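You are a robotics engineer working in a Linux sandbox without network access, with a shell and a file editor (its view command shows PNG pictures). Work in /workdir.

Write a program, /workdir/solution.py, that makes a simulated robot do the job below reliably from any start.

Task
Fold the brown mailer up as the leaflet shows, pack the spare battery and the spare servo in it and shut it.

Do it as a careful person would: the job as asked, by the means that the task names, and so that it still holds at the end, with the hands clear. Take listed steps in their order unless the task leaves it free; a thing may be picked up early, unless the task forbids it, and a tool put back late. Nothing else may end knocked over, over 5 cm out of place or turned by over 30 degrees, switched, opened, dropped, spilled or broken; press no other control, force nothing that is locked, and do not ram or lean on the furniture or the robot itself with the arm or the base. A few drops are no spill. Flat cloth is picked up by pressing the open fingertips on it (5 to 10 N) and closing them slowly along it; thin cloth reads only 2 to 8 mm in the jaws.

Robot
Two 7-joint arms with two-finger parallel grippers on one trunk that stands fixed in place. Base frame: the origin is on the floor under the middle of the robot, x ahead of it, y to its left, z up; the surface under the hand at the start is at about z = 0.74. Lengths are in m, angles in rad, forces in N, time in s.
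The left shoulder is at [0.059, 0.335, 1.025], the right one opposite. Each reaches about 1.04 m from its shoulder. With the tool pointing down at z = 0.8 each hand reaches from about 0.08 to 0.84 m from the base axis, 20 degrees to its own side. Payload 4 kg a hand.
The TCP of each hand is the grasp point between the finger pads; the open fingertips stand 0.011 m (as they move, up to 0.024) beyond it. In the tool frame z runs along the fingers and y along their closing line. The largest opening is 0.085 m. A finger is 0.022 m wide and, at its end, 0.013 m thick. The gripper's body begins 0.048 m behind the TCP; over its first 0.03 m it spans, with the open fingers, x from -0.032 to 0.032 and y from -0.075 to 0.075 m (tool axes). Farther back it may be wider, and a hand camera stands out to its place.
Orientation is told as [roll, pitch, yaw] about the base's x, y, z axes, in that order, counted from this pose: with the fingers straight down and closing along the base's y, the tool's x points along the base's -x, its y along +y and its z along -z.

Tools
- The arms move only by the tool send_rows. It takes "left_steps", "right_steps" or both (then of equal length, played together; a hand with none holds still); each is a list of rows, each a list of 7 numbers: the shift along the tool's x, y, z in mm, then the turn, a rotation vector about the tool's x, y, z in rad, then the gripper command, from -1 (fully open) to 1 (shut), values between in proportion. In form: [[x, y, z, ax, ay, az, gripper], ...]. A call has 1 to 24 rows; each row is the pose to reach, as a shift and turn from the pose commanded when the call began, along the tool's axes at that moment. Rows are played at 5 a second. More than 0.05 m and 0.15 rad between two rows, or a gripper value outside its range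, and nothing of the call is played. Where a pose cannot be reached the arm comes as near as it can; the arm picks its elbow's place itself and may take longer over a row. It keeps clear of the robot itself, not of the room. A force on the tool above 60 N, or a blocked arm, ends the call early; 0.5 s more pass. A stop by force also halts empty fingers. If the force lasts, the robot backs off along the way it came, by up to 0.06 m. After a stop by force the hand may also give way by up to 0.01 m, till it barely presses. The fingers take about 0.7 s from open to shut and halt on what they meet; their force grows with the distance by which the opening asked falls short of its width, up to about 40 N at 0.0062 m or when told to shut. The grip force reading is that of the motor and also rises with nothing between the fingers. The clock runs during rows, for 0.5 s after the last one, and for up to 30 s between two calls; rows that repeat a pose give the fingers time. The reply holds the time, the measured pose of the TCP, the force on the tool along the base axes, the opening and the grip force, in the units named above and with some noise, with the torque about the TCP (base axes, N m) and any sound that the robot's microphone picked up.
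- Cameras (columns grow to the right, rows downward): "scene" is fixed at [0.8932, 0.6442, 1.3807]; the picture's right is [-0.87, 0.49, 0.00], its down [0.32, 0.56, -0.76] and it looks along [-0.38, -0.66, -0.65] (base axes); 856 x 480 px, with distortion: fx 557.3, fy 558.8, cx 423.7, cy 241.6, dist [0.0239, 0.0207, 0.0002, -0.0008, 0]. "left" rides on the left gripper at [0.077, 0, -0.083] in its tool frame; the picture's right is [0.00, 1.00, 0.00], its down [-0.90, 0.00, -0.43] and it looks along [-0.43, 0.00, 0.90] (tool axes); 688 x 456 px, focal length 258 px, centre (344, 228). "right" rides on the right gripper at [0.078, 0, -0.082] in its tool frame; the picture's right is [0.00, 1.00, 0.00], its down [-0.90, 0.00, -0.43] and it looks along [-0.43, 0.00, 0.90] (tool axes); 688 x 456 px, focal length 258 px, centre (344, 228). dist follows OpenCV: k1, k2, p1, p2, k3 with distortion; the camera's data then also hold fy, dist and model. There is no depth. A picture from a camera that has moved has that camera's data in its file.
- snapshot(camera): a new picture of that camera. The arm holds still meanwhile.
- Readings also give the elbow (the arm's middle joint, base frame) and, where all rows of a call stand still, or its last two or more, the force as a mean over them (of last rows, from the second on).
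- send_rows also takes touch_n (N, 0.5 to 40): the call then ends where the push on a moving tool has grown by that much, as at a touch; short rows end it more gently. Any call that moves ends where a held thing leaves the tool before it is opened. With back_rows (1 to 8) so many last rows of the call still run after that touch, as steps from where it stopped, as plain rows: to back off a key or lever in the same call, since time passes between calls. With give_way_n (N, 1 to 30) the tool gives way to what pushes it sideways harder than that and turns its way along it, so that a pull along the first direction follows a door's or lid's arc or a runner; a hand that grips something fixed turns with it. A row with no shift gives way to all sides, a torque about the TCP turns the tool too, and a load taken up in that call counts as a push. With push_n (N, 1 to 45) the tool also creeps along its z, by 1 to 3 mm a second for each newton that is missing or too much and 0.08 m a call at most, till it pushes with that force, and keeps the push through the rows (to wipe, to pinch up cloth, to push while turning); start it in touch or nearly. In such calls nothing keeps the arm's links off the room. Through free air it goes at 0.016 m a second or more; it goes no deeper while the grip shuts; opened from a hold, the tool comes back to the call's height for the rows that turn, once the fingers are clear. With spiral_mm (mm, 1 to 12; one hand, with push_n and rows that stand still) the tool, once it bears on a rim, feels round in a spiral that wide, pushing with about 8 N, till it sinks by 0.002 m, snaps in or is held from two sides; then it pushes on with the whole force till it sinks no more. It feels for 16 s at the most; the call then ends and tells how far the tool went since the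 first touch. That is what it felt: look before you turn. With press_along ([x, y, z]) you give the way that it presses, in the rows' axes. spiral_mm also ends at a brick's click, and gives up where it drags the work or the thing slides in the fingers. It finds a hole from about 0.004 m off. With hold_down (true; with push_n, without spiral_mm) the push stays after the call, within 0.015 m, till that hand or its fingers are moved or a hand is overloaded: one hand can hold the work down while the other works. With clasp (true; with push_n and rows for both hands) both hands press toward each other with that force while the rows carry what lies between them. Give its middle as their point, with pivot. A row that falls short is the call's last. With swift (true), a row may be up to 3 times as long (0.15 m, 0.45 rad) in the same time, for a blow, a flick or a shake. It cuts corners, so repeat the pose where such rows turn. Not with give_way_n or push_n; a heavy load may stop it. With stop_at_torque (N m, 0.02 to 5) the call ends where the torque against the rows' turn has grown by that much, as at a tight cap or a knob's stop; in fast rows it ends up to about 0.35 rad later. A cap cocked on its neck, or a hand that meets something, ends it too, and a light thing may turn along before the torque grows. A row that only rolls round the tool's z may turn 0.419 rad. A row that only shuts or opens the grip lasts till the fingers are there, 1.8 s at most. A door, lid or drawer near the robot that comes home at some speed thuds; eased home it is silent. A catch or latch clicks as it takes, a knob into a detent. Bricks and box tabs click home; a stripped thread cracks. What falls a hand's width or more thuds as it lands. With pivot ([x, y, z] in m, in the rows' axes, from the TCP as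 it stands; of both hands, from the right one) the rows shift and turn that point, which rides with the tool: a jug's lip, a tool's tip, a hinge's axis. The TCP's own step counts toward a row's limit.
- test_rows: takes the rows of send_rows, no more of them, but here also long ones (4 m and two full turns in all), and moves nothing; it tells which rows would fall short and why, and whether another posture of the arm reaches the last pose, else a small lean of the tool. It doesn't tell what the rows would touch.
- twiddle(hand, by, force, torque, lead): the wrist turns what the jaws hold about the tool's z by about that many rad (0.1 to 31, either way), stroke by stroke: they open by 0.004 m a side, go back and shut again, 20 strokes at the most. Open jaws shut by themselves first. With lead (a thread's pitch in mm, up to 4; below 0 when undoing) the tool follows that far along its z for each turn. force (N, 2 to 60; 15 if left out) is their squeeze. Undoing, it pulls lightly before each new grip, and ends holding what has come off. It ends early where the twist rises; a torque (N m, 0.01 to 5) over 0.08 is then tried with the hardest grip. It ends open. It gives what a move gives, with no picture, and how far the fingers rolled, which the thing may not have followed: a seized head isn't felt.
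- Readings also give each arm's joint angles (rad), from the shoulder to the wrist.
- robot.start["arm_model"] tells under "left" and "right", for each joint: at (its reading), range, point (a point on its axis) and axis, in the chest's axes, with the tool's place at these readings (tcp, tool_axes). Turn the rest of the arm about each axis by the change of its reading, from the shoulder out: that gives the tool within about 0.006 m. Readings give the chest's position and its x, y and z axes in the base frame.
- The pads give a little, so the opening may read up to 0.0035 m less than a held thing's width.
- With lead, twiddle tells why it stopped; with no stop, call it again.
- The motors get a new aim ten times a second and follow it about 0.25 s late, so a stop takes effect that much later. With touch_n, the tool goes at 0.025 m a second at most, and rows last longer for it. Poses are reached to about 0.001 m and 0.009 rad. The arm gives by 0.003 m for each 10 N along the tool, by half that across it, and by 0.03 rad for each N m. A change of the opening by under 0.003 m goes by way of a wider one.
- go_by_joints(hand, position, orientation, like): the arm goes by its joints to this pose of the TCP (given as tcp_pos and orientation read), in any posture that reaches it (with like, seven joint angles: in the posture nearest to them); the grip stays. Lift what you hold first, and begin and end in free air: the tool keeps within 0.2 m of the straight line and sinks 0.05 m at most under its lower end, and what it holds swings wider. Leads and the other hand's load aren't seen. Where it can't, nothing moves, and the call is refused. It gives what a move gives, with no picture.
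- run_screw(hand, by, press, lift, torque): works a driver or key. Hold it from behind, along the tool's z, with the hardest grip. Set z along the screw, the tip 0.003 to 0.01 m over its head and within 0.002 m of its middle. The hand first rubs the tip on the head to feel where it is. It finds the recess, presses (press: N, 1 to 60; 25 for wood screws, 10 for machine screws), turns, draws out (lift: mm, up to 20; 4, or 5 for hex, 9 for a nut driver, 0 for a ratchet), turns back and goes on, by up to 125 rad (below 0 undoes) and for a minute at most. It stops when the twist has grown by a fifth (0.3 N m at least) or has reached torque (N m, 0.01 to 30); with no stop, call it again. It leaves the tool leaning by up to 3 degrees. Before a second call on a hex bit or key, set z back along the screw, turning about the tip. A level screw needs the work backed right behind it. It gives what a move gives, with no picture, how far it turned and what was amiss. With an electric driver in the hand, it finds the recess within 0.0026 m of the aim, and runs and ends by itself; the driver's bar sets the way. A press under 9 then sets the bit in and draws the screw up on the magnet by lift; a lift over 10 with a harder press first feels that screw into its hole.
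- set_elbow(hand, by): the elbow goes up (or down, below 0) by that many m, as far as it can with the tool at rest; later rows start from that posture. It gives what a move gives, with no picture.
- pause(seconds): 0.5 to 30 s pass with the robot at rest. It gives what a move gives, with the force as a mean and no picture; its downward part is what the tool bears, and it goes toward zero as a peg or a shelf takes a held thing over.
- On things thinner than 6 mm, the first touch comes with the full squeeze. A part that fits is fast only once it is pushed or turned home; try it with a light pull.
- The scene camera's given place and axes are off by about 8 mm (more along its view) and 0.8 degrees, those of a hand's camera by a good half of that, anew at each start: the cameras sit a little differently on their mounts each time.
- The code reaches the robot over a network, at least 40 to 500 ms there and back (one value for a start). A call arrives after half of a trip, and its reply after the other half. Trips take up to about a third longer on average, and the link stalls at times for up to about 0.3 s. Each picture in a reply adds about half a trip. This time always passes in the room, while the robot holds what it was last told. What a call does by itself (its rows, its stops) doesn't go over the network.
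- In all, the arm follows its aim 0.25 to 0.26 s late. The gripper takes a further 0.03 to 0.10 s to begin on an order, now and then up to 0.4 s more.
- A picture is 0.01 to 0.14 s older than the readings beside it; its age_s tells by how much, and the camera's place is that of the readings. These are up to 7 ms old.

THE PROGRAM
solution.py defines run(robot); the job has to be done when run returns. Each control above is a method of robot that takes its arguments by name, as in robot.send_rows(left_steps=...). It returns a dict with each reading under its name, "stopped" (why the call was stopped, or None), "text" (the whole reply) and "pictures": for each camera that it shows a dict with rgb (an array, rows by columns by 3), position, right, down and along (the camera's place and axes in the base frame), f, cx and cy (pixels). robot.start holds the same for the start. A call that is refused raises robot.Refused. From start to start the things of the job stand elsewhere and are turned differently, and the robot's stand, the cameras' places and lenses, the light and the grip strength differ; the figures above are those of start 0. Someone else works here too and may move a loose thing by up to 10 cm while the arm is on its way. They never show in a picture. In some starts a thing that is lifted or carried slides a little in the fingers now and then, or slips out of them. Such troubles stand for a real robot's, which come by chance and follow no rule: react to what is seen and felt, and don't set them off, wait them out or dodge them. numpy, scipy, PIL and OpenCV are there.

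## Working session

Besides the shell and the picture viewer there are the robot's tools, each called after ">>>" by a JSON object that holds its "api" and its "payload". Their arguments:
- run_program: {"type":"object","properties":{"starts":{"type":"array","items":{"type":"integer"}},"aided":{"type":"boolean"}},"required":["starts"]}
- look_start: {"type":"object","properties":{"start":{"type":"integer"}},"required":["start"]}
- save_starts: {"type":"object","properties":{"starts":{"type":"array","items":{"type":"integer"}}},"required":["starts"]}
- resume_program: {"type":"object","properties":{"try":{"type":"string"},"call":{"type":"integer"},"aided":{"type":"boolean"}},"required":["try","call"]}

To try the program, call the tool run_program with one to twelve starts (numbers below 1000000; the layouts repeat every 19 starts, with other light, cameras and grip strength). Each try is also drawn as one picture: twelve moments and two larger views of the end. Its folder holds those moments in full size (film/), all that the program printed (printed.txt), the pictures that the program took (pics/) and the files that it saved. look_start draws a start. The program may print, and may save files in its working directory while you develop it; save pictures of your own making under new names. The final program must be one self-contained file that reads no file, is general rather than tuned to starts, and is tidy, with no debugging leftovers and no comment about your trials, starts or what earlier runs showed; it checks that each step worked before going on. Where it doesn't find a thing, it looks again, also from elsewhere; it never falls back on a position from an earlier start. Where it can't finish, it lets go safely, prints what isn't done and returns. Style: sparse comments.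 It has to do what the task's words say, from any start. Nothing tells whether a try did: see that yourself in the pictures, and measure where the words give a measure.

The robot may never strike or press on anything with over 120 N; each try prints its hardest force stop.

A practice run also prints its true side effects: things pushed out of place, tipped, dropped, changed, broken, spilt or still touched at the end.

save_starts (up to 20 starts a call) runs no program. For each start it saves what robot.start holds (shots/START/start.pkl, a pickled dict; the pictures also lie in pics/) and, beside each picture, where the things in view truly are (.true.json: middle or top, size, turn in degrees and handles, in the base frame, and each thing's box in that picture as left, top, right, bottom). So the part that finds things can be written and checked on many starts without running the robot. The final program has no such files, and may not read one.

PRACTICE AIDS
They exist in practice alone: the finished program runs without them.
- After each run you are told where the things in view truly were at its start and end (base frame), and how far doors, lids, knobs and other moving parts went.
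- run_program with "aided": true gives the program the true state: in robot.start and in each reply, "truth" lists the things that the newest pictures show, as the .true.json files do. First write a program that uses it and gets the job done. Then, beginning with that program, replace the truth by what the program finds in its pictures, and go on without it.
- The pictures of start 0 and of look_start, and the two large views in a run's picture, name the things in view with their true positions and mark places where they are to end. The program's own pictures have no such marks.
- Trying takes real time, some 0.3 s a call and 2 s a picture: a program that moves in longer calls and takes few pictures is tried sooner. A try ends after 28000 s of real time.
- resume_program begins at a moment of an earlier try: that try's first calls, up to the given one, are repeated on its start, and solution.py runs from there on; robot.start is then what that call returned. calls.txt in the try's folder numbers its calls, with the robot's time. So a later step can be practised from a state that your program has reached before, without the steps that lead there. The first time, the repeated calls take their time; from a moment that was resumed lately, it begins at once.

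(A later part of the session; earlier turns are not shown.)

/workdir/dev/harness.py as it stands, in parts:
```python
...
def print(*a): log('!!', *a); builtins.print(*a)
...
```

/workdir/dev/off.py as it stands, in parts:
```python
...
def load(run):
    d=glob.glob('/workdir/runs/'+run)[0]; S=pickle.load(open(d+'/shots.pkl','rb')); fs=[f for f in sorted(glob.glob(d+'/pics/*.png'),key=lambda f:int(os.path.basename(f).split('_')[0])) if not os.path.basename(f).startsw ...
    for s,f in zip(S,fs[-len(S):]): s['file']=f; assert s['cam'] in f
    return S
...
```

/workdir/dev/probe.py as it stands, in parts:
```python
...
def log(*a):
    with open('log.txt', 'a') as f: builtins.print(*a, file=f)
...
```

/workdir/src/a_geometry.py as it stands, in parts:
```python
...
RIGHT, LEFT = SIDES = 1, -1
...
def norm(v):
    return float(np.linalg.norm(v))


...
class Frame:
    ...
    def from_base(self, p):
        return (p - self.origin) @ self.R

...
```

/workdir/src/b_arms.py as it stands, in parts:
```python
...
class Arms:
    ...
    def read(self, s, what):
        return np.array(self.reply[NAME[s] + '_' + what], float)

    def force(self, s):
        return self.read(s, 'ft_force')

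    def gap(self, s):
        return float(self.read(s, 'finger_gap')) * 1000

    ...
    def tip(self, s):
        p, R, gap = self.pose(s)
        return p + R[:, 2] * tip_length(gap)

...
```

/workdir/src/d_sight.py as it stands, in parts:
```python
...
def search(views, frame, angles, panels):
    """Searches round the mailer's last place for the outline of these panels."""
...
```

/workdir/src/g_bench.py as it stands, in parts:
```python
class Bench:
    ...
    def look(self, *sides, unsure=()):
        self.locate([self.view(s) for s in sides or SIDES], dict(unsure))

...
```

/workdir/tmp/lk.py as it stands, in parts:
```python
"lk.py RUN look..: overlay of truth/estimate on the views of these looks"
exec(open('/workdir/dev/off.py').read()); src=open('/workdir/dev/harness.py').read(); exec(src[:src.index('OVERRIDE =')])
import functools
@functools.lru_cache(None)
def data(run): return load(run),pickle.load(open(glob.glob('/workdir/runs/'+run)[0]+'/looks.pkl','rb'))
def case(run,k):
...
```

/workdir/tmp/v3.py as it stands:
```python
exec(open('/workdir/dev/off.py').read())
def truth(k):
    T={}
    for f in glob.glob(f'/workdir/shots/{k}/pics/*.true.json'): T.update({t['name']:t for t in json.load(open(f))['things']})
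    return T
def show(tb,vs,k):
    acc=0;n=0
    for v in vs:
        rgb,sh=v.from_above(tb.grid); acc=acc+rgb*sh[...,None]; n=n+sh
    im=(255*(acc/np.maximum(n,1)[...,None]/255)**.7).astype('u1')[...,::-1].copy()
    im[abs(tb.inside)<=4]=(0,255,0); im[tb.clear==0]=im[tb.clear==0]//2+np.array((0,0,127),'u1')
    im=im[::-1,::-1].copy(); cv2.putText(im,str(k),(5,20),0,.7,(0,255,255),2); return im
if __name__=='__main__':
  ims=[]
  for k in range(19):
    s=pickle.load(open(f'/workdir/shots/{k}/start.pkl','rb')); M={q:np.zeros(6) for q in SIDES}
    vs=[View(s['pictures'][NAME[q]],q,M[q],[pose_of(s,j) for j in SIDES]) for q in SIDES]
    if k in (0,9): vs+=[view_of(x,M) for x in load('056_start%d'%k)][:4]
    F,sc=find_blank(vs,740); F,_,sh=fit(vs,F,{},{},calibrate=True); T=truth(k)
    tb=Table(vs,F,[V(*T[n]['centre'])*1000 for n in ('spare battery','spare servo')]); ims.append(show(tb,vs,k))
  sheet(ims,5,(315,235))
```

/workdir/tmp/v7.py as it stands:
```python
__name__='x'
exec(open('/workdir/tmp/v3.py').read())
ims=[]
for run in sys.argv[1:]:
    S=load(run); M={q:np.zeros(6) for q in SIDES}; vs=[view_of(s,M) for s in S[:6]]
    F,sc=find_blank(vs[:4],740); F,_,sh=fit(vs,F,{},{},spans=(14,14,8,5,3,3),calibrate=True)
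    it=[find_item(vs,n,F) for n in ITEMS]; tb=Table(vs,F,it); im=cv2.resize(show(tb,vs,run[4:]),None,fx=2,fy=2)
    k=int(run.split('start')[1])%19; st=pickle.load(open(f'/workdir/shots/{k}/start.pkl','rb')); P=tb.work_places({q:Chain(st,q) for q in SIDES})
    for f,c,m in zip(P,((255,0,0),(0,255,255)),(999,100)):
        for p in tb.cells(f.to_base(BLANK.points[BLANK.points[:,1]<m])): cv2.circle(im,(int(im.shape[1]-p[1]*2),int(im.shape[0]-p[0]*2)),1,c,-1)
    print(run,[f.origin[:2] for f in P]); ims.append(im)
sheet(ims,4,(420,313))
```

```bash
cd /workdir; cat > tmp/j2.py <<'E'
"per stage: joint ranges"
import sys,re,glob,collections
import numpy as np
for run in sys.argv[1:]:
    t=open(glob.glob('/workdir/runs/'+run)[0]+'/replies.txt').read().split('--- ')[1:]
    D=collections.OrderedDict()
    for b in t:
        tag=re.match(r'\d+ (.*?\])',b).group(1)
        g=lambda k:np.array(eval(re.search(k+r': (\[.*?\])',b).group(1)))
        row=[]
        for s,sg in (('left',1),('right',-1)):
            q=np.degrees(g(s+'_joint angles')); e=g(s+'_elbow'); p=g(s+'_tcp_pos'); sh=np.array([.059,.335*sg,1.025])
            from scipy.spatial.transform import Rotation
            R=Rotation.from_euler('xyz',g(s+'_orientation')).as_matrix()@np.diag([-1,1,-1]); w=p-.311*R[:,2]-sh; w/=np.linalg.norm(w)
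            up=np.array([0,0,1])-w*w[2]; up/=np.linalg.norm(up); out=np.cross(up,w)*sg
            row+=[np.degrees(np.arctan2((e-sh)@out,(e-sh)@up)),q[1],q[5],q[6]]
        D.setdefault(tag,[]).append(row)
    print(run,'swivel(out+) j2min j6max j7')
    for k,v in D.items():
        v=np.array(v); print('%-18s'%k[-18:],' | '.join('%4.0f..%4.0f %4.0f %4.0f %4.0f..%4.0f'%(v[:,i].min(),v[:,i].max(),v[:,i+1].min(),v[:,i+2].max(),v[:,i+3].min(),v[:,i+3].max()) for i in (0,4)))
E
python3 tmp/j2.py 058_start20 058_start21 058_start0
```

```text
058_start20 swivel(out+) j2min j6max j7
nding the things[]  -20..   2    7   91 -110.. 142 |    6..  16   12   87 -129.. 154
the front wall[]    -23..  -1   15   75 -120..  96 |    4..  28   11   75 -115..  97
the back wall[]     -14..   8   17   74  -11.. 152 |   12..  35   19   78  -74..  76
the mailer back[1]  -14..  -9   17   74  -11..  96 |   33..  58   29   78  -53..  20
an ear[1, -1]       -32.. -28   31   57  -57.. -46 |   76..  88   70   71   74..  91
an ear[1, 1]        -32.. -31   44   53  -46.. -46 |   82..  90   69   70 -114..  83
an ear[-1, -1]      -48.. -30   30   65 -140.. -59 |   35..  82   47   44 -168.. -77
an ear[-1, 1]       -38..  -7   31   71 -123.. 155 |   34..  35   47   22 -165..-164
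the left side[-1]     0..  33   21   41   67.. 177 |   33..  90   40  100 -165.. 105
the right side[1]   -19..  -9   22   43  -69..  10 |   74.. 106   67   96    2..  96
battery['battery']  -16..  23   14   83 -146..  -9 |   34..  84   30   98  -53..  91
the servo['servo']   14..  23   14   80 -146.. -33 |    2..  74   14   99  -53.. 109
the left wing[-1]    36..  60   37   49  -74.. -62 |    3..   6   25   -0 -107..-106
the tuck[]            1..  35   24   37 -138.. -74 |    1..  42   18   61 -106.. 125
the right wing[1]     1..   1   29  -10 -137..-136 |   11..  32   22   61  -46.. -22
shutting the lid[]    1..  35   19   38 -136.. -74 |   13..  28   19   58  -47..  64
058_start21 swivel(out+) j2min j6max j7
nding the things[]   -1..   5    6   89 -137.. 144 |    5..  19   11   88 -140.. 145
the front wall[]     -2..   9   14   73 -137..  52 |  -46..  27  -45   86 -125.. 146
the back wall[]      -0..  30   14   75  -23.. 138 |  -53.. -13  -63   81 -110..  86
the mailer back[1]   -0..   4   15   73  -23..  71 |  -36.. -20  -45   81    1.. 108
an ear[1, -1]       -11..  -8   24   45  -71.. -60 |  -69.. -45  -67   86 -142.. -25
an ear[1, 1]         -8..  -8   35   32  -59.. -59 |  -62.. -24  -57   88 -120.. 155
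an ear[-1, -1]      -22.. -10   14   45 -150.. -75 |  -37.. -29  -46   65  -59.. 110
an ear[-1, 1]       -15..  11   19   52 -138.. 143 |  -36.. -36  -46   57  -49.. -49
the left side[-1]     3..  34   23   41   62.. 161 |  -66.. -35  -67   92 -169.. -49
the right side[1]   -19..  -9   23   46  -67..  12 |  -59.. -16  -58   75 -168.. 105
battery['battery']  -15..  80   14  100 -164..  -7 |  -74.. -15  -73   89 -168.. 120
the servo['servo']   41..  86   42  110 -163.. -61 | -111.. -25  -88  117 -175.. 112
the left wing[-1]    69..  89   61   59 -127..-107 |  -58.. -57  -56   60  -40.. -32
the tuck[]           -5..  69   24   40 -176..-127 |  -57.. -22  -71  118  -45.. 100
the right wing[1]    -5..  -4   29  -13 -165..-164 |  -35.. -29  -63  107  -30.. -23
shutting the lid[]   -5..  47   19   35 -164.. -92 |  -50.. -17  -48  102  -16.. 132
058_start0 swivel(out+) j2min j6max j7
nding the things[]   -8..   5    2   87 -104.. 156 |   -1..  11    8   89 -119.. 144
the front wall[]    -11..   5   22   89 -107.. -11 |    0..  26   18   88 -113..  97
the back wall[]       5..  25   17   76  -55..  96 |    7..  48   17   88  -24.. 142
the mailer back[1]   14..  25   23   76  -39..  46 |    7..  18   16   73  -24..  60
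an ear[1, -1]         4..   7   29   41  -96.. -83 |   24..  39   36   37  117.. 146
an ear[1, 1]          6..   7   39   24  -90.. -90 |   34..  56   35   39   53.. 138
an ear[-1, -1]      -16..   3   16   40 -169.. -96 |   -2..  38   30   37  -78..  68
an ear[-1, 1]       -10..  67   21   41 -152.. 113 |    0..   1   37   27  -69.. -69
the left side[-1]     0..  33   26   46   65.. 155 |   -3..  41   28   77  -80.. 133
the right side[1]   -21.. -10   29   50  -72..   9 |    6..  38   30   44   53.. 147
battery['battery']  -45..  -9   14   87 -102..  -3 |  -15..  11   12   78  -91.. 158
the servo['servo']  -49.. -15   16   84 -104..  -0 |  -11..  10   11   78  -18.. 120
the left wing[-1]   -22.. -15   24  100  -37.. -29 |   -0..   9   24    1  -84.. -82
the tuck[]          -15..  -4   23   74  -34..  -2 |   -6..   0   18   96  -86.. 105
the right wing[1]   -13.. -12   30   19   -2..  -2 |  -10..  -5   19   87  -34.. -23
shutting the lid[]  -13..  -8   18   69  -64..  -1 |   -6..   9   13   63  -35..  84
```

```bash
cd /workdir/runs; sed -n '/^== 8/,/^== 10/p' 058_start0/log.txt | cut -c1-190 | sed 's/FR=[0-9]* //; s/TU=[0-9]* //' | head -48
```

```text
== 8 the left side[-1] call 207 t=412
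  look35 n=213 hold_front:998  (483 -30 -91) err 0.4 -0.1 0.1 | BA=59 rFE=95 rBE=89 lFE=100 lBE=92
  look36 n=215 roll_side:1237  (483 -30 -91) err 0.1 0.0 0.1 | BA=59 rFE=95 rBE=89 ?lFE=100 ?lBE=92
  look37 n=218 raise_side:1252  (483 -30 -91) err -0.4 -0.2 0.3 | BA=59 rFE=95 rBE=89 lFE=100
     n=220 pry:1137 r[-1. -1. 24.] g3 l[-2. 14. 11.] g0  
     n=221 pry:1138 r[-1. -2. 25.] g3 l[-3.  7. 12.] g0  
  look38 n=224 raise_side:1254  (483 -32 -91) err 0.4 -0.4 0.2 | BA=59 rFE=95 rBE=89 lFE=100 ?lI=30
  look39 n=231 raise_side:1265  (483 -31 -91) err 1.3 -0.6 0.6 | BA=59 rFE=95 rBE=89 lFE=100 lBE=92 ?lO=49 ?lI=52
     n=234 iron:1274 r[-1. -3. 24.] g3 l[-2.  2. 20.] g0  
  look40 n=238 iron:1278  (484 -31 -91) err 1.2 -0.7 0.2 | ?BA=60 rFE=95 rBE=89 lFE=100 lBE=92 lO=52 lT=49 lI=52
  look41 n=243 hold_back:1283  (480 -32 -91) err 1.0 -0.7 0.2 | BA=60 rFE=95 rBE=89 lFE=100 lBE=92 lO=52 lT=49 lI=52
     n=245 hold_back:1287 r[1. 1. 5.] g2  
  look42 n=247 hold_back:1289  (484 -33 -93) err 0.6 -0.0 0.2 | FR=86[75] ?BA=88 rFE=95 rBE=88 lT=48 lI=52
     n=250 lock:1301 r[1. 0. 5.] g2 l[-2.  3.  5.] g9  
     n=251 lock:1301 r[1. 0. 5.] g2 l[-5.  3. 14.] g9  
     n=252 lock:1301 r[0. 1. 5.] g2 l[-8.  5. 25.] g9  
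  look43 n=256 lock:1311  (481 -31 -93) err 0.8 -0.7 0.7 | ?BA=88 rFE=95 rBE=88 lFE=89[100] lBE=89 ?lO=90 lT=70[52] lI=109[52] lT! lI!
== 9 the right side[1] call 254 t=500
  look44 n=260 hold_front:1000  (481 -31 -93) err -0.0 0.1 0.4 | BA=88 rFE=95 rBE=88 lFE=89[100] lBE=89 lO=90 lT=70 lI=109
  look45 n=265 hold_front:1009  (477 -32 -93) err -0.4 0.1 0.8 | BA=85 rFE=95 rBE=88 lFE=89[100] lBE=89 lO=86 lT=57[70] lI=87[109] lT! lI!
  look46 n=267 roll_side:1237  (477 -32 -93) err -0.6 -0.0 0.8 | BA=85 ?rFE=95[90] ?rBE=88 lFE=89[100] lBE=89 lO=86 lT=57 lI=87
  look47 n=270 raise_side:1252  (478 -32 -93) err 0.3 -0.7 0.5 | BA=85 rFE=95 lFE=89[100] lBE=89 lO=86 lT=57 lI=87
     n=272 pry:1137 r[ -2. -12.  14.] g0 l[-3.  2. 23.] g3  
     n=273 pry:1138 r[-3. -6.  9.] g0 l[-3.  4. 25.] g3  
  look48 n=276 raise_side:1254  (478 -32 -93) err 0.0 -0.3 0.5 | BA=85 rFE=95 ?rI=28[24] lFE=89[100] lBE=89 lO=86 lT=58 lI=86
  look49 n=283 raise_side:1265  (479 -33 -93) err 0.9 -0.0 0.7 | BA=85 rT=2 ?rI=52[56] lFE=89[100] lBE=89 lO=86 lT=59 lI=86
     n=286 iron:1274 r[-2.  2. 17.] g0 l[-2.  1. 24.] g3  
  look50 n=290 iron:1278  (480 -33 -93) err 1.1 -0.4 0.6 | ?BA=85 rFE=89 rO=51 rT=56 rI=49 lFE=89[100] lBE=89 lO=86 lT=59 lI=86
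     n=292 lock:1298 r[ 1.  4. -5.] g10 l[-1. -1. 24.] g3  
     n=293 lock:1301 r[-3.  5.  6.] g10 l[-1.  0. 23.] g3  
     n=294 lock:1301 r[-2.  2. 15.] g10 l[ 1. -2. 23.] g3  
     n=295 lock:1301 r[-6.  1. 26.] g10 l[-0. -2. 23.] g3  
  look51 n=299 lock:1311  (482 -22 -97) err 1.4 -1.0 0.6 | rFE=89 rBE=89 ?rO=90[94] rT=77[52] rI=102[56] lFE=89[100] lT=49[57] lI=63[87] rT! rI! lI!
== 10 packing the battery['battery'] call 297 t=582
```

```bash
cd /workdir/runs; for r in 057_start5 057_start16 058_start{18,20,21,23,25}; do echo "# $r"; grep -E ' lock:|iron:12.*\|' $r/log.txt | sed -E 's/^ +//; s/\([0-9 -]+\) err/e/; s/ (FR|TU|.FE|.BE)=[0-9]+(\[[0-9]+\])?//g; s/look[0-9]+ //; s/n=[0-9]+ //; s/heard: a click.*/CLICK/' | cut -c1-130; done
```

```text
# 057_start5
iron:1246  e 1.2 0.2 0.0 | ?BA=60 lO=52 lT=52 lI=54
lock:1269 r[0. 1. 4.] g3 l[-0.  1.  5.] g9  
lock:1269 r[-1.  1.  4.] g3 l[-4.  2. 19.] g9  
lock:1269 r[0. 2. 4.] g3 l[-6.  2. 28.] g10  heard: click
lock:1279  e 1.7 -0.5 0.1 | ?BA=88 ?lO=89[86] lT=94 lI=85
iron:1246  e 0.2 -0.2 -0.5 | ?BA=88 rT=58 rI=52 lO=90 lT=94 lI=85
lock:1266 r[-1.  3. -7.] g9 l[-1.  1. 24.] g3  
lock:1269 r[-1.  2.  5.] g9 l[-1.  1. 24.] g3  
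lock:1269 r[-2.  0. 15.] g9 l[-0.  1. 24.] g3  
lock:1269 r[-7. -2. 25.] g10 l[-0.  3. 26.] g3  heard: click
lock:1279  e 0.7 0.4 -0.1 | ?rO=90 rT=94 rI=85 lO=90 lT=94 lI=85
# 057_start16
iron:1246  e 0.6 0.2 0.1 | ?BA=60 lO=50 lT=52 lI=56[47]
lock:1269 r[0. 1. 4.] g3 l[-2.  1.  7.] g9  
lock:1269 r[1. 1. 4.] g3 l[-4.  3. 18.] g9  
lock:1269 r[2. 0. 4.] g3 l[-6.  4. 29.] g9  heard: click
lock:1279  e 1.6 -0.4 0.8 | ?lO=90[86] lT=94 lI=85
iron:1246  e 0.3 0.5 0.3 | rT=58 rI=51 lO=90 lT=94 lI=85
lock:1269 r[-2. -1.  9.] g9 l[-2.  4. 25.] g3  
lock:1269 r[-6. -3. 20.] g9 l[-1.  3. 23.] g3  
lock:1269 r[-7. -4. 28.] g10 l[-1.  3. 24.] g3  heard: click
lock:1279  e -0.6 0.3 0.3 | ?rO=90 rT=94 rI=85 lO=90 lT=94 lI=85
# 058_start18
iron:1278  e -0.1 0.9 -0.0 | ?BA=60 lO=52 lT=51 lI=53
lock:1301 r[0. 0. 6.] g3 l[-2.  1.  7.] g9  
lock:1301 r[-0. -0.  4.] g3 l[-4.  3. 16.] g9  
lock:1301 r[ 1. -1.  4.] g3 l[-6.  4. 25.] g10  heard: click
lock:1311  e 1.0 0.9 0.0 | ?BA=88 ?lO=89[86] lT=94 lI=85
iron:1278  e -0.4 0.3 0.3 | ?BA=88 rT=57 rI=50 lO=90 lT=94 lI=85
lock:1298 r[-1.  2. -4.] g10 l[-2.  1. 25.] g3  
lock:1301 r[-2. -0.  4.] g10 l[-2.  0. 25.] g3  
lock:1301 r[-2. -0.  8.] g10 l[-1. -0. 24.] g3  heard: click
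lock:1311  e 0.8 1.2 0.5 | ?rO=90 rT=94 rI=85 lO=90 lT=94 lI=85
# 058_start20
iron:1278  e -0.1 -0.7 -0.2 | ?BA=60 lO=52 lT=50 lI=52
lock:1301 r[ 0. -2.  4.] g3 l[-3.  2.  8.] g10  
lock:1301 r[ 0. -1.  5.] g3 l[-4.  3. 18.] g10  heard: click
lock:1311  e 1.1 0.2 0.6 | ?BA=89 ?lO=90 lT=94 lI=85
iron:1278  e 0.5 0.5 0.6 | ?BA=89 rT=57 rI=48 lO=90 lT=94 lI=85
lock:1298 r[ 0.  6. -6.] g10 l[-1.  0. 24.] g3  
lock:1301 r[-0.  4.  5.] g10 l[-1.  1. 24.] g3  
lock:1301 r[-2.  3. 14.] g10 l[ 0.  1. 23.] g3  
lock:1301 r[-4.  2. 22.] g10 l[ 0.  0. 24.] g3  heard: click
lock:1311  e 0.9 0.2 0.2 | ?rO=90 rT=94 rI=85 lO=90 lT=94 lI=85
# 058_start21
iron:1278  e 0.2 0.3 -0.3 | ?BA=60 lO=52 lT=51 lI=52
lock:1301 r[0. 1. 4.] g3 l[-1.  1.  5.] g9  
lock:1301 r[1. 1. 4.] g3 l[-5.  4. 19.] g9  
lock:1301 r[0. 1. 4.] g3 l[-7.  5. 30.] g9  
lock:1311  e 0.7 0.6 -0.1 | ?BA=88 ?lO=90 lT=73[52] lI=106[52] lT! lI!
iron:1278  e 0.5 -0.1 0.3 | rO=51 rT=49 rI=52 lO=90 lT=74 lI=105
lock:1298 r[ 0.  4. -5.] g10 l[-2.  1. 24.] g3  
lock:1301 r[-1.  3.  4.] g10 l[-0.  0. 23.] g3  
lock:1301 r[-3.  2. 16.] g9 l[-1.  1. 26.] g3  
lock:1301 r[-6.  0. 27.] g9 l[ 0.  1. 25.] g3  
lock:1311  e 0.8 -0.3 0.3 | ?rO=90 rT=72[52] rI=107[52] lO=90 lT=74 lI=105 rT! rI!
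# 058_start23
iron:1278  e 0.4 0.1 -0.4 | ?BA=60 lO=52 lT=51 lI=53
lock:1301 r[-1.  0.  7.] g3 l[-0.  1.  5.] g10  
lock:1301 r[ 1. -0.  6.] g3 l[-5.  1. 16.] g10  
lock:1301 r[ 1. -1.  6.] g3 l[-1.  3. 18.] g10  heard: click
lock:1311  e 1.2 -0.2 0.7 | ?BA=88 ?lO=89 lT=94 lI=85
iron:1278  e 1.0 -0.6 -0.2 | ?BA=88 rT=58 rI=50 lO=90 lT=94 lI=85
lock:1301 r[0. 1. 7.] g10 l[-0.  1. 24.] g3  
lock:1301 r[-3. -1. 15.] g10 l[-1.  1. 25.] g3  
lock:1301 r[-3. -0. 18.] g10 l[ 0.  0. 24.] g3  heard: click
lock:1311  e 1.2 -0.6 -0.2 | ?rO=90 rT=94 rI=85 lO=90 lT=94 lI=85
# 058_start25
iron:1278  e 0.9 -0.1 -0.0 | ?BA=60 lO=52 lT=51 lI=50
lock:1301 r[ 1. -0.  6.] g3 l[-2.  2.  6.] g9  
lock:1301 r[3. 0. 6.] g3 l[-3.  3. 16.] g9  
lock:1301 r[ 2. -0.  6.] g3 l[-7.  5. 27.] g9  
lock:1311  e 0.5 -0.8 0.4 | ?BA=89 ?lO=90 lT=73[52] lI=106[51] lT! lI!
iron:1278  e 0.2 -0.3 0.6 | ?BA=80 rO=51 rT=49 rI=51 lO=90 lT=74 lI=105
lock:1298 r[ 0.  4. -8.] g9 l[-2.  2. 23.] g3  
lock:1301 r[-1.  3.  4.] g9 l[-2.  0. 24.] g3  
lock:1301 r[-4.  1. 14.] g9 l[ 0. -0. 23.] g3  
lock:1301 r[-5. -1. 25.] g9 l[-0.  1. 25.] g3  
lock:1311  e -0.1 -0.8 0.3 | ?rO=90 rT=70[52] rI=109[56] lO=90 lT=74 lI=105 rT! rI!
```

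```bash
cd /workdir/runs; cat > ../tmp/g.sh <<'E'
#!/bin/bash
# g.sh RUN from-stage to-stage [drop regex]
sed -n "/^== $2 /,/^== $3 /p" /workdir/runs/$1/log.txt | sed -E "s/^ +//; s/ (${4:-XX})=-?[0-9]+(\[-?[0-9]+\])?//g; s/look([0-9]+) n=/L\1 /; s/^n=//; s/\. +/ /g; s/\.\]/]/g; s/\[ +/[/g; s/:[0-9]+ / /" | cut -c1-170
E
chmod +x ../tmp/g.sh; ../tmp/g.sh 058_start18 9 10 'FR|TU|l[A-Z]+' | head -32; ../tmp/g.sh 058_start9 1 3 | grep -v items | head -70
```

```text
== 9 the right side[1] call 222 t=451
L40 228 hold_front  (444 6 -91) err -0.3 0.5 0.2 | BA=88 rFE=76 rBE=90
L41 233 hold_front  (442 6 -91) err 0.1 0.9 0.1 | BA=88 rFE=76 rBE=90
L42 235 roll_side  (442 6 -91) err -0.3 0.8 0.2 | BA=88 ?rFE=76 ?rBE=90[96] rBE!
L43 238 raise_side  (442 6 -91) err 0.9 0.9 -0.2 | BA=88 rFE=76
240 pry r[-0 -14 12] g0 l[-1 3 23] g3  
241 pry r[-3 -6 11] g0 l[-3 5 24] g3  
L44 244 raise_side  (442 7 -91) err 0.3 0.3 -0.3 | BA=88 rFE=76 ?rI=28
L45 251 raise_side  (443 7 -91) err 0.3 0.4 0.2 | BA=88 rFE=77 ?rI=30[24]
!! the right side: the right side did not stay up
L46 258 overview  (440 11 -92) err -0.3 0.4 0.3 | rFE=77 rBE=89 ?rI=30[26]
L47 262 hold_front  (440 11 -92) err -0.2 1.2 0.2 | BA=88 rFE=77 rBE=89
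L48 267 hold_front  (441 11 -92) err 0.3 1.0 0.2 | BA=88 rFE=77 rBE=89 rI=30
L49 269 roll_side  (442 11 -92) err 0.5 0.9 -0.0 | BA=88 ?rFE=77[80] ?rBE=89 rI=30
L50 276 raise_side  (443 11 -92) err -0.1 0.1 0.1 | BA=88 rFE=78 ?rI=30[23] rI!
!! the right side: the right side did not stay up
L51 283 overview  (441 15 -93) err -0.8 0.0 0.0 | rFE=78 rBE=89 ?rI=30[22] rI!
L52 287 hold_front  (441 15 -93) err 0.3 1.0 0.0 | BA=88 rFE=78 rBE=89
L53 292 hold_front  (442 14 -93) err 0.7 0.9 -0.0 | BA=88 rFE=78 rBE=89 rI=30
L54 294 roll_side  (442 14 -93) err 0.3 1.0 -0.1 | BA=88 ?rFE=78[82] ?rBE=89[96] rI=30 rBE!
L55 301 raise_side  (443 13 -93) err -0.5 -0.1 -0.2 | BA=88 rFE=79 ?rI=31[25] rI!
!! the right side: the right side did not stay up
L56 308 overview  (445 17 -95) err 0.0 0.4 0.5 | rFE=79 rBE=89 ?rI=31
L57 312 hold_front  (445 17 -95) err -0.1 1.3 0.5 | BA=88 rFE=79 rBE=89
L58 317 hold_front  (446 17 -95) err 0.1 1.0 0.4 | BA=88 rFE=79 rBE=89 rI=31
L59 319 roll_side  (446 17 -95) err 0.4 1.0 0.3 | BA=88 ?rFE=79[82] ?rBE=89 rI=31
L60 326 raise_side  (446 16 -95) err 0.1 0.5 0.0 | BA=88 ?rI=52
329 iron r[-2 -0 17] g0 l[-1 -0 24] g3  
L61 333 iron  (447 16 -95) err -0.4 0.3 0.3 | ?BA=88 rT=57 rI=50
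335 lock r[-1 2 -4] g10 l[-2 1 25] g3  
336 lock r[-2 -0 4] g10 l[-2 0 25] g3  
337 lock r[-2 -0 8] g10 l[-1 -0 24] g3  heard: click
== 1 the front wall[] call 14 t=24
L0 18 overview  (612 101 156) err 0.5 -0.0 -0.2 | 
picked battery right gap 29.9 ('err', array([-1 ,  0.2]), 91.0)
L1 31 overview  (612 101 156) err 0.6 -0.0 -0.2 | 
picked servo right gap 35.2 ('err', array([-0.9, -0.2]), 0.0)
L2 44 overview  (612 101 156) err 1.1 -0.5 -0.2 | 
L3 47 herd  (612 100 156) err 0.3 0.4 -0.3 | 
50 herd r[-2 -2 6] g0 l[2 2 7] g0  
L4 53 herd  (560 27 -157) err -0.5 -0.1 0.1 | 
54 rise  out of reach 
L5 57 overview  (560 27 -157) err 0.5 -0.5 0.2 | 
L6 60 herd  (560 27 -157) err -0.0 0.1 0.3 | 
L7 65 herd  (514 -7 -122) err -0.3 0.0 0.0 | 
L8 69 overview  (514 -7 -122) err -0.0 -0.4 -0.1 | 
L9 72 herd  (514 -7 -122) err 0.1 -0.1 -0.2 | 
74 herd r[-0 -3 0] g0 l[-1 4 -0] g0  
L10 77 herd  (395 -20 -90) err 0.2 -0.4 -0.0 | 
L11 81 hold_flat  (395 -20 -90) err -0.6 -0.6 0.4 | 
L12 86 raise_front  (395 -20 -90) err -0.3 -1.0 0.3 | 
88 pry r[6 3 34] g0 l[-13 2 12] g0  
89 pry r[5 3 35] g0 l[-6 0 3] g0  
L13 92 raise_front  (395 -20 -90) err -0.1 -1.0 0.3 | ?FR=26
93 raise_front r[5 5 36] g0 l[-8 1 7] g0  
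L14 99 raise_front  (393 -22 -90) err -0.5 -0.2 -0.2 | ?FR=85 rFE=-8 lFE=-8
== 2 the back wall[] call 97 t=197
L15 105 hold_flat  (393 -22 -90) err 0.3 -0.1 -0.1 | FR=85 lFE=-8
L16 110 bend_tuck  (393 -22 -90) err 0.4 -0.0 -0.2 | FR=85
112 pry r[12 2 2] g0 l[-4 -1 30] g0  
113 pry r[10 0 3] g0 l[-5 -1 30] g0  
L17 116 bend_tuck  (391 -19 -92) err 0.7 0.9 0.5 | FR=85 ?TU=16
L18 120 bend_tuck  (391 -19 -92) err 0.2 0.3 0.3 | FR=85 ?TU=50
L19 125 hold_flat  (386 -16 -91) err 0.6 -0.3 -0.3 | FR=85 TU=50 lFE=-8
L20 129 raise_back the mailer is not in sight (391 -5 -80) err 11.0 -7.3 -11.3 TILT 32 | FR=84 BA=-12[0] LI=-8 TU=50 lFE=-8 lO=-39[0] FRAME! BA! lO!
L21 138 overview  (452 11 -51) err -1.1 0.0 0.1 TILT 6 | FR=84 ?BA=-2[7] rFE=-8 rO=2 rT=2 lFE=-8 lO=-36[-27] BA!
!! the back wall: the back wall did not stay up
L22 143 overview  (452 11 -51) err -0.4 -2.0 1.0 TILT 6 | FR=84 ?BA=-2[2] ?TU=49[34] rFE=-8 rO=2 rT=2 lFE=-8 lO=-36[-25] TU!
L23 146 overview  (452 11 -51) err -1.1 0.6 -0.1 TILT 6 | FR=84 BA=-2 TU=49 rFE=-8 rO=2 rT=2 lFE=-8 lO=-36[-26]
L24 149 herd  (452 11 -51) err -0.6 0.1 0.1 TILT 6 | rFE=-8 rO=2 rT=2 lFE=-8 lO=-36[-26]
152 herd l[2 3 4] g0  
L25 155 herd  (393 -19 -89) err -1.3 1.1 -0.7 TILT 7 | rFE=-8 rO=2 lFE=-8 lO=-23 lT=2 lI=2
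L26 159 hold_flat  (394 -19 -89) err 1.7 -1.4 -0.2 TILT 7 | FR=84 TU=49 lFE=-8 lO=-23 lT=2 lI=2
L27 163 raise_back the mailer is not in sight (399 -1 -71) err 16.4 -13.2 -18.2 TILT 34 | FR=84 BA=-13[3] LI=-8[-0] TU=48 lFE=-8 lO=-48[-26] lT=-3 lI=-3 FRAME! BA! lO!
L28 172 overview the mailer is not in sight (313 42 -109) err 12.6 95.5 38.0 TILT 2 | FR=83 ?BA=0[78] TU=48[6] rW=37[0] lFE=-8 lBE=-13[0] lO=-51 FRAME! BA! TU! rW! lBE!
!! the back wall: the back wall did not stay up
L29 177 overview  (313 42 -109) err 0.9 -1.7 0.0 TILT 2 | FR=83 ?BA=0 ?TU=48[41] rW=37 lFE=-8 lBE=-13 lO=-51 TU!
L30 180 overview  (313 42 -109) err 0.6 -0.5 -0.2 TILT 2 | FR=83 TU=48 rW=37 lFE=-8 lBE=-13 lO=-51
ITEMS the servo was not found
L31 186 herd  (313 42 -109) err -1.0 0.0 -0.7 TILT 2 | rFE=-9 rW=37 lFE=-8 lBE=-13 lO=-51
L32 192 herd the mailer is not in sight (378 -22 -102) err -5.8 16.3 12.0 TILT 10 | rO=2 rW=37 lFE=-8 lBE=-27[-11] lO=-28[-47] lT=2 FRAME! lBE! lO!
L33 196 overview the mailer is not in sight (378 -23 -102) err -0.6 -0.1 0.0 TILT 10 | FR=83 rFE=-9 rO=2 rW=37 lFE=-8 lBE=-27 lO=-28 lT=2 FRAME!
L34 199 herd the mailer is not in sight (378 -23 -102) err 0.3 -0.1 0.0 TILT 10 | rFE=-9 rO=2 rW=37 lFE=-8 lBE=-27 lO=-28 lT=2 FRAME!
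L35 205 herd the mailer is not in sight (395 -20 -90) err 0.3 -0.0 0.0 TILT 11 | rFE=-9 rO=3 rW=37 lFE=-8 lBE=-27 lO=-32 FRAME!
L36 208 hold_flat the mailer is not in sight (395 -20 -90) err -0.2 0.0 0.0 TILT 11 | FR=83 TU=48 rW=37 lFE=-8 lBE=-27 lO=-32 FRAME!
L37 212 raise_back the mailer is not in sight (366 10 -77) err 35.3 21.7 -13.0 TILT 28 | FR=83 LI=-2 TU=47 rW=33 lFE=-8 lBE=-27 lO=-62[-28] lT=-7 lI=-5 FRAME! lO!
L38 221 overview  (303 1 -76) err -0.7 -1.0 0.1 | FR=83 ?BA=-0 TU=46[6] rFE=-9 rW=33 lBE=-27 TU!
!! the back wall: the back wall did not stay up
L39 226 overview  (303 1 -76) err -0.9 -0.8 0.2 | ?BA=-0 ?TU=46 rFE=-9 rW=33 lFE=-8 lBE=-27
L40 229 overview  (303 1 -76) err -0.9 -0.8 0.2 | TU=46 rFE=-9 rW=33 lFE=-8 lBE=-27
L41 235 herd  (302 1 -76) err -0.1 -0.4 0.2 | rFE=-9 rW=33 lFE=-8 lBE=-27 lO=-50
238 herd l[0 -1 5] g0  
239 herd   heard: thud
L42 241 herd the mailer is not in sight (212 233 -170) err -136.3 280.9 80.0 TILT 160 |  FRAME!
L43 245 overview the mailer is not in sight (229 236 -169) err 17.3 -0.3 -1.0 TILT 159 |  FRAME!
ITEMS the battery was not found
!! the back wall: the mailer is out of reach
END not done: the back wall t=536 FR=83 BA=-0 LI=-0 TU=46 rFE=-9 rBE=1 rO=0 rT=1 rI=1 rW=33 lFE=-8 lBE=-27 lO=-50 lT=-1 lI=-1 lW=1
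```

```bash
cd /workdir; python3 tmp/v7.py 058_start9 058_start0 058_start21 058_start22; python3 - <<'E'
import json,glob
for k in (0,9):
    T=json.load(open(glob.glob('/workdir/shots/%d/pics/*scene*.true.json'%k)[0]))
    T=T if isinstance(T,list) else T.get('things',T)
    print([ (t['name'],t['centre']) for t in T if 'mailer ' not in t['name']][:12])
E
```

```text
058_start9 [array([395., -20.]), array([475., -20.]), array([440.,  10.])]
058_start0 [array([420., -50.]), array([485., -30.]), array([445.,  10.])]
058_start21 [array([335.,  20.]), array([450.,  10.]), array([440.,  10.])]
058_start22 [array([335.,  20.]), array([450.,  10.]), array([440.,  10.])]
[('brown mailer', [0.591, 0.149, 0.741]), ('spare battery', [0.586, -0.105, 0.748]), ('spare servo', [0.492, -0.068, 0.749]), ('red plug', [0.446, -0.38, 0.746]), ('yellow plug', [0.489, -0.42, 0.746]), ('blue plug', [0.531, -0.463, 0.746])]
[('brown mailer', [0.612, 0.101, 0.741]), ('spare battery', [0.411, -0.047, 0.748]), ('spare servo', [0.389, -0.161, 0.749]), ('red plug', [0.446, -0.38, 0.746])]
```

View /workdir/tmp/a.png

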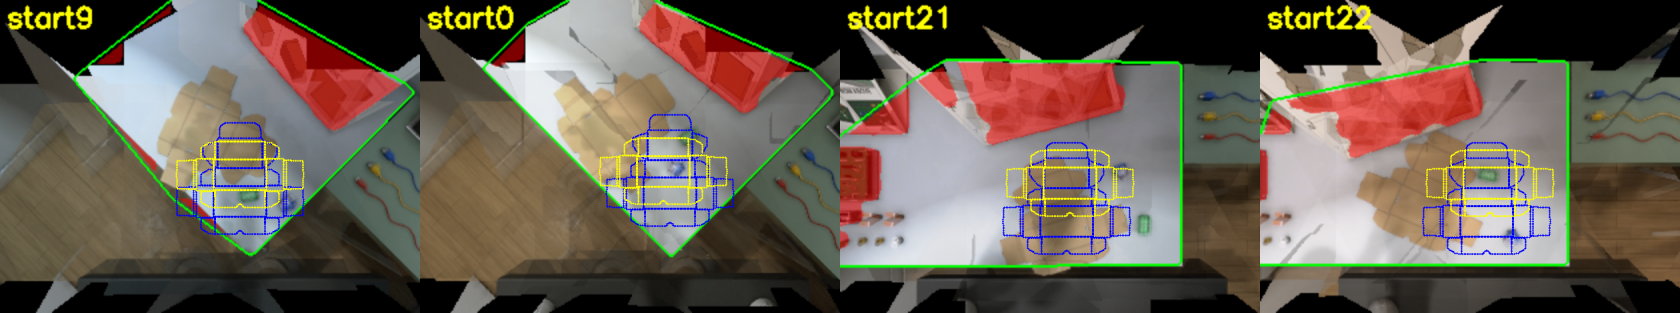

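```bash
cd /workdir; cat > tmp/f.py <<'E'
"f.py RUN a b side: tip in the mailer frame, force"
exec(open('/workdir/dev/off.py').read())
t=open(glob.glob('/workdir/runs/'+sys.argv[1])[0]+'/replies.txt').read().split('--- ')[1:]
L=pickle.load(open(glob.glob('/workdir/runs/'+sys.argv[1])[0]+'/looks.pkl','rb')); S=pickle.load(open(glob.glob('/workdir/runs/'+sys.argv[1])[0]+'/shots.pkl','rb'))
for b in t:
    n=int(b.split()[0])
    if int(sys.argv[2])<=n<=int(sys.argv[3]):
        F=Frame(*next((l for l in L if S[l['shots'][0]]['n']>n),L[-1])['frame'])
        rep={k:eval(v) for k,v in re.findall(r'^([\w ]+): (\[.*?\]|[-\d.]+)$',b,re.M)}; a=Arms.__new__(Arms); a.reply=rep
        o='%d t%.1f %s'%(n,rep['clock'],re.findall(r"steps': (\d+)",b)[:1])
        for s in sys.argv[4]:
            s=RIGHT if s=='r' else LEFT; o+=' tip%s f%s g%.0f q%s'%(F.from_base(a.tip(s)),(a.force(s)@F.R).round(),a.gap(s),np.degrees(a.read(s,'joint angles')).round().astype(int))
        print(re.sub(' +',' ',o),*[l[:90] for l in b.splitlines() if 'reach' in l or 'stopped' in l or 'heard' in l])
E
python3 tmp/f.py 058_start18 245 250 r; python3 tmp/f.py 058_start18 270 274 r;  python3 tmp/f.py 058_start18 320 324 r; ls runs/058_start18/film | head -20; grep -c . runs/058_start18/calls.txt
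```

```text
245 t488.8 ['16'] tip[205.8 -0. 35.8] f[ 1. 0. -0.] g0 q[-19 37 -37 128 47 12 123]
246 t494.2 ['24'] tip[44.7 1.8 84.1] f[-1. 1. 0.] g0 q[ 8 35 -38 112 39 28 108]
247 t496.5 ['9'] tip[36.5 0.8 52.3] f[-0. 0. -0.] g0 q[ 13 38 -32 113 43 24 103]
248 t498.1 [] tip[36.6 1. 52.7] f[-1. -0. 0.] g0 q[ 13 38 -32 113 43 24 103]
249 t500.5 ['9'] tip[130.7 0.4 114. ] f[-0. 1. 1.] g0 q[-12 30 -48 118 34 30 121]
270 t536.9 ['6'] tip[205.1 -0.7 35.5] f[-0. -0. 1.] g0 q[-130 -48 -114 129 -83 58 -111]
271 t543.0 ['24'] tip[46.4 -0.1 86.9] f[-1. -0. 1.] g0 q[-104 -47 -111 112 -69 55 -155]
272 t545.3 ['9'] tip[36.5 -0.3 53.4] f[-0. -1. -0.] g0 q[-105 -50 -114 113 -75 53 -152]
273 t546.9 [] tip[36.4 -0.2 53.8] f[ 1. -0. 0.] g0 q[-105 -50 -114 113 -75 53 -152]
274 t549.2 ['9'] tip[133.2 -0.3 114.1] f[0. 0. 0.] g0 q[-111 -39 -107 119 -64 55 -144]
320 t632.3 ['5'] tip[206. 0.1 39.5] f[ 1. -0. 0.] g0 q[-127 -49 -111 129 -83 60 -115]
321 t637.7 ['24'] tip[44.1 -1.4 84.6] f[1. 0. 0.] g0 q[-102 -50 -108 112 -71 57 -158]
322 t640.1 ['9'] tip[36.8 -0.3 54.2] f[-1. 1. 1.] g0 q[-103 -52 -112 112 -76 55 -156]
323 t641.6 [] tip[36.6 -0.4 54.4] f[0. 1. 1.] g0 q[-103 -52 -111 112 -76 55 -156]
324 t644.0 ['9'] tip[130.8 -0. 113.6] f[ 0. 0. -0.] g0 q[-107 -42 -104 119 -67 57 -147]
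00_0s.png
01_35s.png
02_64s.png
03_108s.png
04_159s.png
05_208s.png
06_296s.png
07_372s.png
08_515s.png
09_710s.png
10_789s.png
11_854s.png
423
```

```bash
cd /workdir/runs; ../tmp/g.sh 058_start18 4 9 'TU|l[OTI]' | grep '^L' | sed -E 's/\([0-9 -]+\) err [-0-9. ]+//' | cut -c1-100; for r in 058_start{0,20,21,23,25} 057_start{5,16}; do echo $r $(sed -n '/^== 4/,/^== 10/p' $r/log.txt | grep -oE 'rFE=[0-9]+' | cut -c5- | uniq) / $(sed -n '/^== 4/,/^== 10/p' $r/log.txt | grep -oE 'lFE=[0-9]+' | cut -c5- | uniq) / $(sed -n '/^== 4/,/^== 10/p' $r/log.txt | grep -oE 'rBE=[0-9]+' | cut -c5- | uniq) / $(sed -n '/^== 4/,/^== 10/p' $r/log.txt | grep -oE 'lBE=[0-9]+' | cut -c5- | uniq); done
```

```text
L21 127 hold_front  | FR=84 BA=75 rFE=-7 lFE=-7
L22 132 hold_front  | FR=90 BA=74 rFE=-7 lFE=-7
L23 138 fold_ear  | FR=90 ?BA=74 ?rFE=94[90] lFE=-7
L24 141 hold_front  | FR=90 BA=74 rFE=94 lFE=-7
L25 148 fold_ear  | FR=90 ?BA=59 rFE=94 ?rBE=91[96] lFE=-7
L26 152 hold_front  | FR=85 BA=59 rFE=94 rBE=91 lFE=-7
L27 157 hold_front  | FR=91 BA=60 rFE=94 rBE=91 lFE=-7
L28 163 fold_ear  | FR=90 ?BA=60 rFE=94 rBE=91 ?lFE=97
L29 166 hold_front  | FR=90 BA=60 rFE=94 rBE=91 lFE=97
L30 174 fold_ear  | FR=90 ?BA=58 rFE=85 rBE=91 lFE=97 ?lBE=95
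L31 178 hold_front  | FR=90 BA=58 rFE=82[90] rBE=91 lFE=97 lBE=95
L32 180 roll_side  | FR=90 BA=58 rFE=82[90] rBE=91 ?lFE=97[92] ?lBE=95[100]
L33 183 raise_side  | FR=90 BA=58 rFE=79[90] rBE=91 lFE=97 lBE=95
L34 189 raise_side  | FR=90 BA=59 rFE=76[90] rBE=91 lFE=97 lBE=95 ?lI=24 rFE!
L35 196 raise_side  | FR=90 BA=59 rFE=75 rBE=91 lFE=97 ?lO=50 ?lI=53
L36 203 iron  | FR=90 ?BA=60 rFE=74 rBE=91 lFE=94 lBE=89[100]
L37 208 hold_back  | BA=60 rFE=76 rBE=91 lFE=94 lBE=89[100]
L38 212 hold_back  | FR=85 ?BA=88 rFE=76 rBE=89
L39 224 lock  | ?BA=88 rFE=76 rBE=90 lFE=89 lBE=89[100] ?lO=89[86]
058_start0 96 95 89 / 100 89 / 89 88 89 / 92 89
058_start20 99 96 89 / 99 89 / 92 90 91 / 95 92 89
058_start21 98 94 89 / 99 97 89 / 91 90 89 88 89 / 92 89 90
058_start23 97 89 / 97 96 89 / 90 / 94 90 89
058_start25 99 98 89 / 99 89 / 91 89 / 93 91 89 90
057_start5 93 / 93 89 / 86 88 86 / 88 89
057_start16 91 / 92 90 89 / 88 89 88 / 88 89
```

```bash
cd /workdir; python3 tmp/f.py 058_start18 153 205 r | cut -d q -f1 | awk 'NR%3==1'; python3 tmp/f.py 058_start20 160 215 r | cut -d q -f1 | awk 'NR%6==1'
```

```text
153 t308.9 ['6'] tip[ 42.3 -50. 34.2] f[0. 0. 1.] g3 
158 t313.8 ['3'] tip[ 41.9 -47. 28.1] f[ 4. -3. 22.] g3 
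161 t327.7 ['16'] tip[ 40.8 -46.4 24.9] f[ 2. -2. 24.] g3 
168 t340.0 ['17'] tip[ 40.9 -47.2 20.6] f[ 1. -2. 25.] g3 
171 t352.1 [] tip[ 40.9 -47. 19.7] f[ 1. -1. 22.] g3 
176 t363.1 ['1'] tip[ 39.6 -46.5 18.4] f[ 1. -2. 23.] g3 
185 t372.1 ['8'] tip[ 41.5 -46.5 16.4] f[ 2. -0. 24.] g3 
190 t382.5 ['16'] tip[ 40.9 -46.4 15.1] f[ 3. -2. 22.] g3 
193 t391.9 [] tip[ 40.6 -46.3 15. ] f[ 2. 0. 21.] g3 
198 t402.5 ['24'] tip[ 39.9 -47. 14.7] f[ 1. 1. 20.] g3 
201 t411.7 ['5'] tip[ 39.8 -46.8 14.5] f[ 2. -1. 20.] g3 
160 t329.7 ['16'] tip[ 39.3 -45.7 29.4] f[ 3. -1. 23.] g3 
174 t349.9 ['18'] tip[ 42.3 -45.9 27.2] f[ 5. -1. 23.] g3 
182 t367.5 ['9'] tip[ 38. -45.8 24.8] f[ 3. -1. 23.] g3 
192 t388.2 ['10'] tip[ 42.4 -48.7 90.8] f[-0. 0. 0.] g26 
202 t409.9 ['6'] tip[74.2 26.9 28.6] f[2. 0. 5.] g3 
208 t420.4 ['7'] tip[72.5 26.1 28.6] f[-1. 0. 5.] g3 
```

```bash
cd /workdir/runs; ../tmp/g.sh 058_start0 1 2 | tail -22; grep -E 'items|picked|pick:|!!|^== 1[01]' 058_start23/log.txt | cut -c1-170
```

```text
L3 45 overview  (591 149 -142) err 0.8 0.3 -0.5 | 
items battery [586 -105 748] m[158.1 198.4] yaw -95 tilt 0 err 5 servo [582 -238 749] m[242.3 301.5] yaw -47 tilt 0 err 3
picked battery right gap 30.1 ('err', array([0., 0]), 90.0)
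L4 58 overview  (591 149 -142) err 0.8 0.3 -0.5 | 
items battery [550 -320 748] m[317.6 347.1] yaw -95 tilt 0 err 8 servo [582 -238 749] m[242.3 301.5] yaw -47 tilt 0 err 3
L5 61 herd  (591 149 -142) err -0.0 0.1 -0.4 | 
64 herd r[0 -5 1] g0 l[-0 4 0] g0  
L6 67 herd  (420 -51 -90) err 0.1 -0.5 -0.2 | 
L7 71 hold_flat  (420 -51 -90) err 0.6 -0.8 -0.5 | 
L8 76 raise_front  (420 -51 -90) err 0.4 -0.3 -0.4 | 
78 pry r[6 -0 34] g0 l[-4 -0 8] g0  
L9 82 raise_front  (420 -51 -90) err 0.4 -0.5 -0.4 | ?FR=-0
!! the front wall: the front wall did not lift
L10 88 overview  (417 -53 -90) err 0.6 -0.8 -0.4 | 
L11 91 hold_flat  (417 -53 -90) err 0.3 -0.7 -0.6 | 
L12 96 raise_front  (417 -53 -90) err 0.2 -0.5 -0.5 | ?FR=0
98 pry r[6 1 35] g0 l[-14 4 10] g0  
99 pry r[6 2 34] g0 l[-4 1 3] g0  
L13 102 raise_front  (417 -53 -91) err 0.5 -0.5 0.4 | ?FR=27
103 raise_front r[6 1 35] g0 l[-9 1 7] g0  
L14 109 raise_front  (415 -54 -91) err 0.5 -0.6 0.1 | ?FR=86 rFE=-11 lFE=-11
== 2 the back wall[] call 107 t=203
  items battery [462. -87. 748.] m[246.3  59.9] yaw -0 tilt 0 err 4 servo [ 471. -178.  749.] m[332.3  28.9] yaw 50 tilt 0 err 2
  items battery [462. -87. 748.] m[246.2  60. ] yaw -0 tilt 0 err 4 servo [ 471. -178.  749.] m[332.3  29.2] yaw 50 tilt 0 err 6
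  picked battery right gap 30.1 ('err', array([-0.5,  1.3]), -91.0)
  items battery [ 585. -132.  748.] m[339.6 151.7] yaw -1 tilt 0 err 6 servo [ 471. -178.  749.] m[332.3  29. ] yaw 50 tilt 0 err 6
  picked servo right gap 35.2 ('err', array([-0.6, -1.5]), -180.0)
  items battery [ 585. -132.  748.] m[339.6 151.9] yaw -1 tilt 0 err 6 servo [ 644. -182.  749.] m[410.1 183.8] yaw 50 tilt 0 err 2
  items battery [ 585. -132.  748.] m[152.7 254. ] yaw 23 tilt 0 err 4 servo [ 644. -182.  749.] m[204.1 311.9] yaw 74 tilt 0 err 2
== 10 packing the battery['battery'] call 275 t=561
  items battery [ 585. -132.  748.] m[149.1 145.9] yaw 22 tilt 0 err 4 servo [ 644. -182.  749.] m[201.1 203.2] yaw 73 tilt 0 err 7
  picked battery right gap 30.1 ('err', array([0.4, 0.9]), -90.0)
!! packing the battery: a hand did not get to its place: out of reach
  items battery [425. -87. 748.] m[ 95.6 -10.1] yaw 90 tilt 0 err 5 servo [ 644. -182.  749.] m[186.7 210.6] yaw 76 tilt 0 err 4
  picked battery right gap 39.2 ('err', array([-1., -0.]), -89.0)
!! packing the battery: a hand did not get to its place: out of reach
  items battery [435. -86. 748.] m[97.8  3.6] yaw 92 tilt 0 err 7 servo [ 644. -182.  749.] m[191.4 213.7] yaw 76 tilt 0 err 4
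!! packing the battery: a finger came down on the battery
  items battery [ 432. -119.  748.] m[130.8  -4.5] yaw 94 tilt 0 err 8 servo [ 644. -182.  749.] m[193.6 207.6] yaw 75 tilt 0 err 2
!! packing the battery: a finger came down on the battery
```

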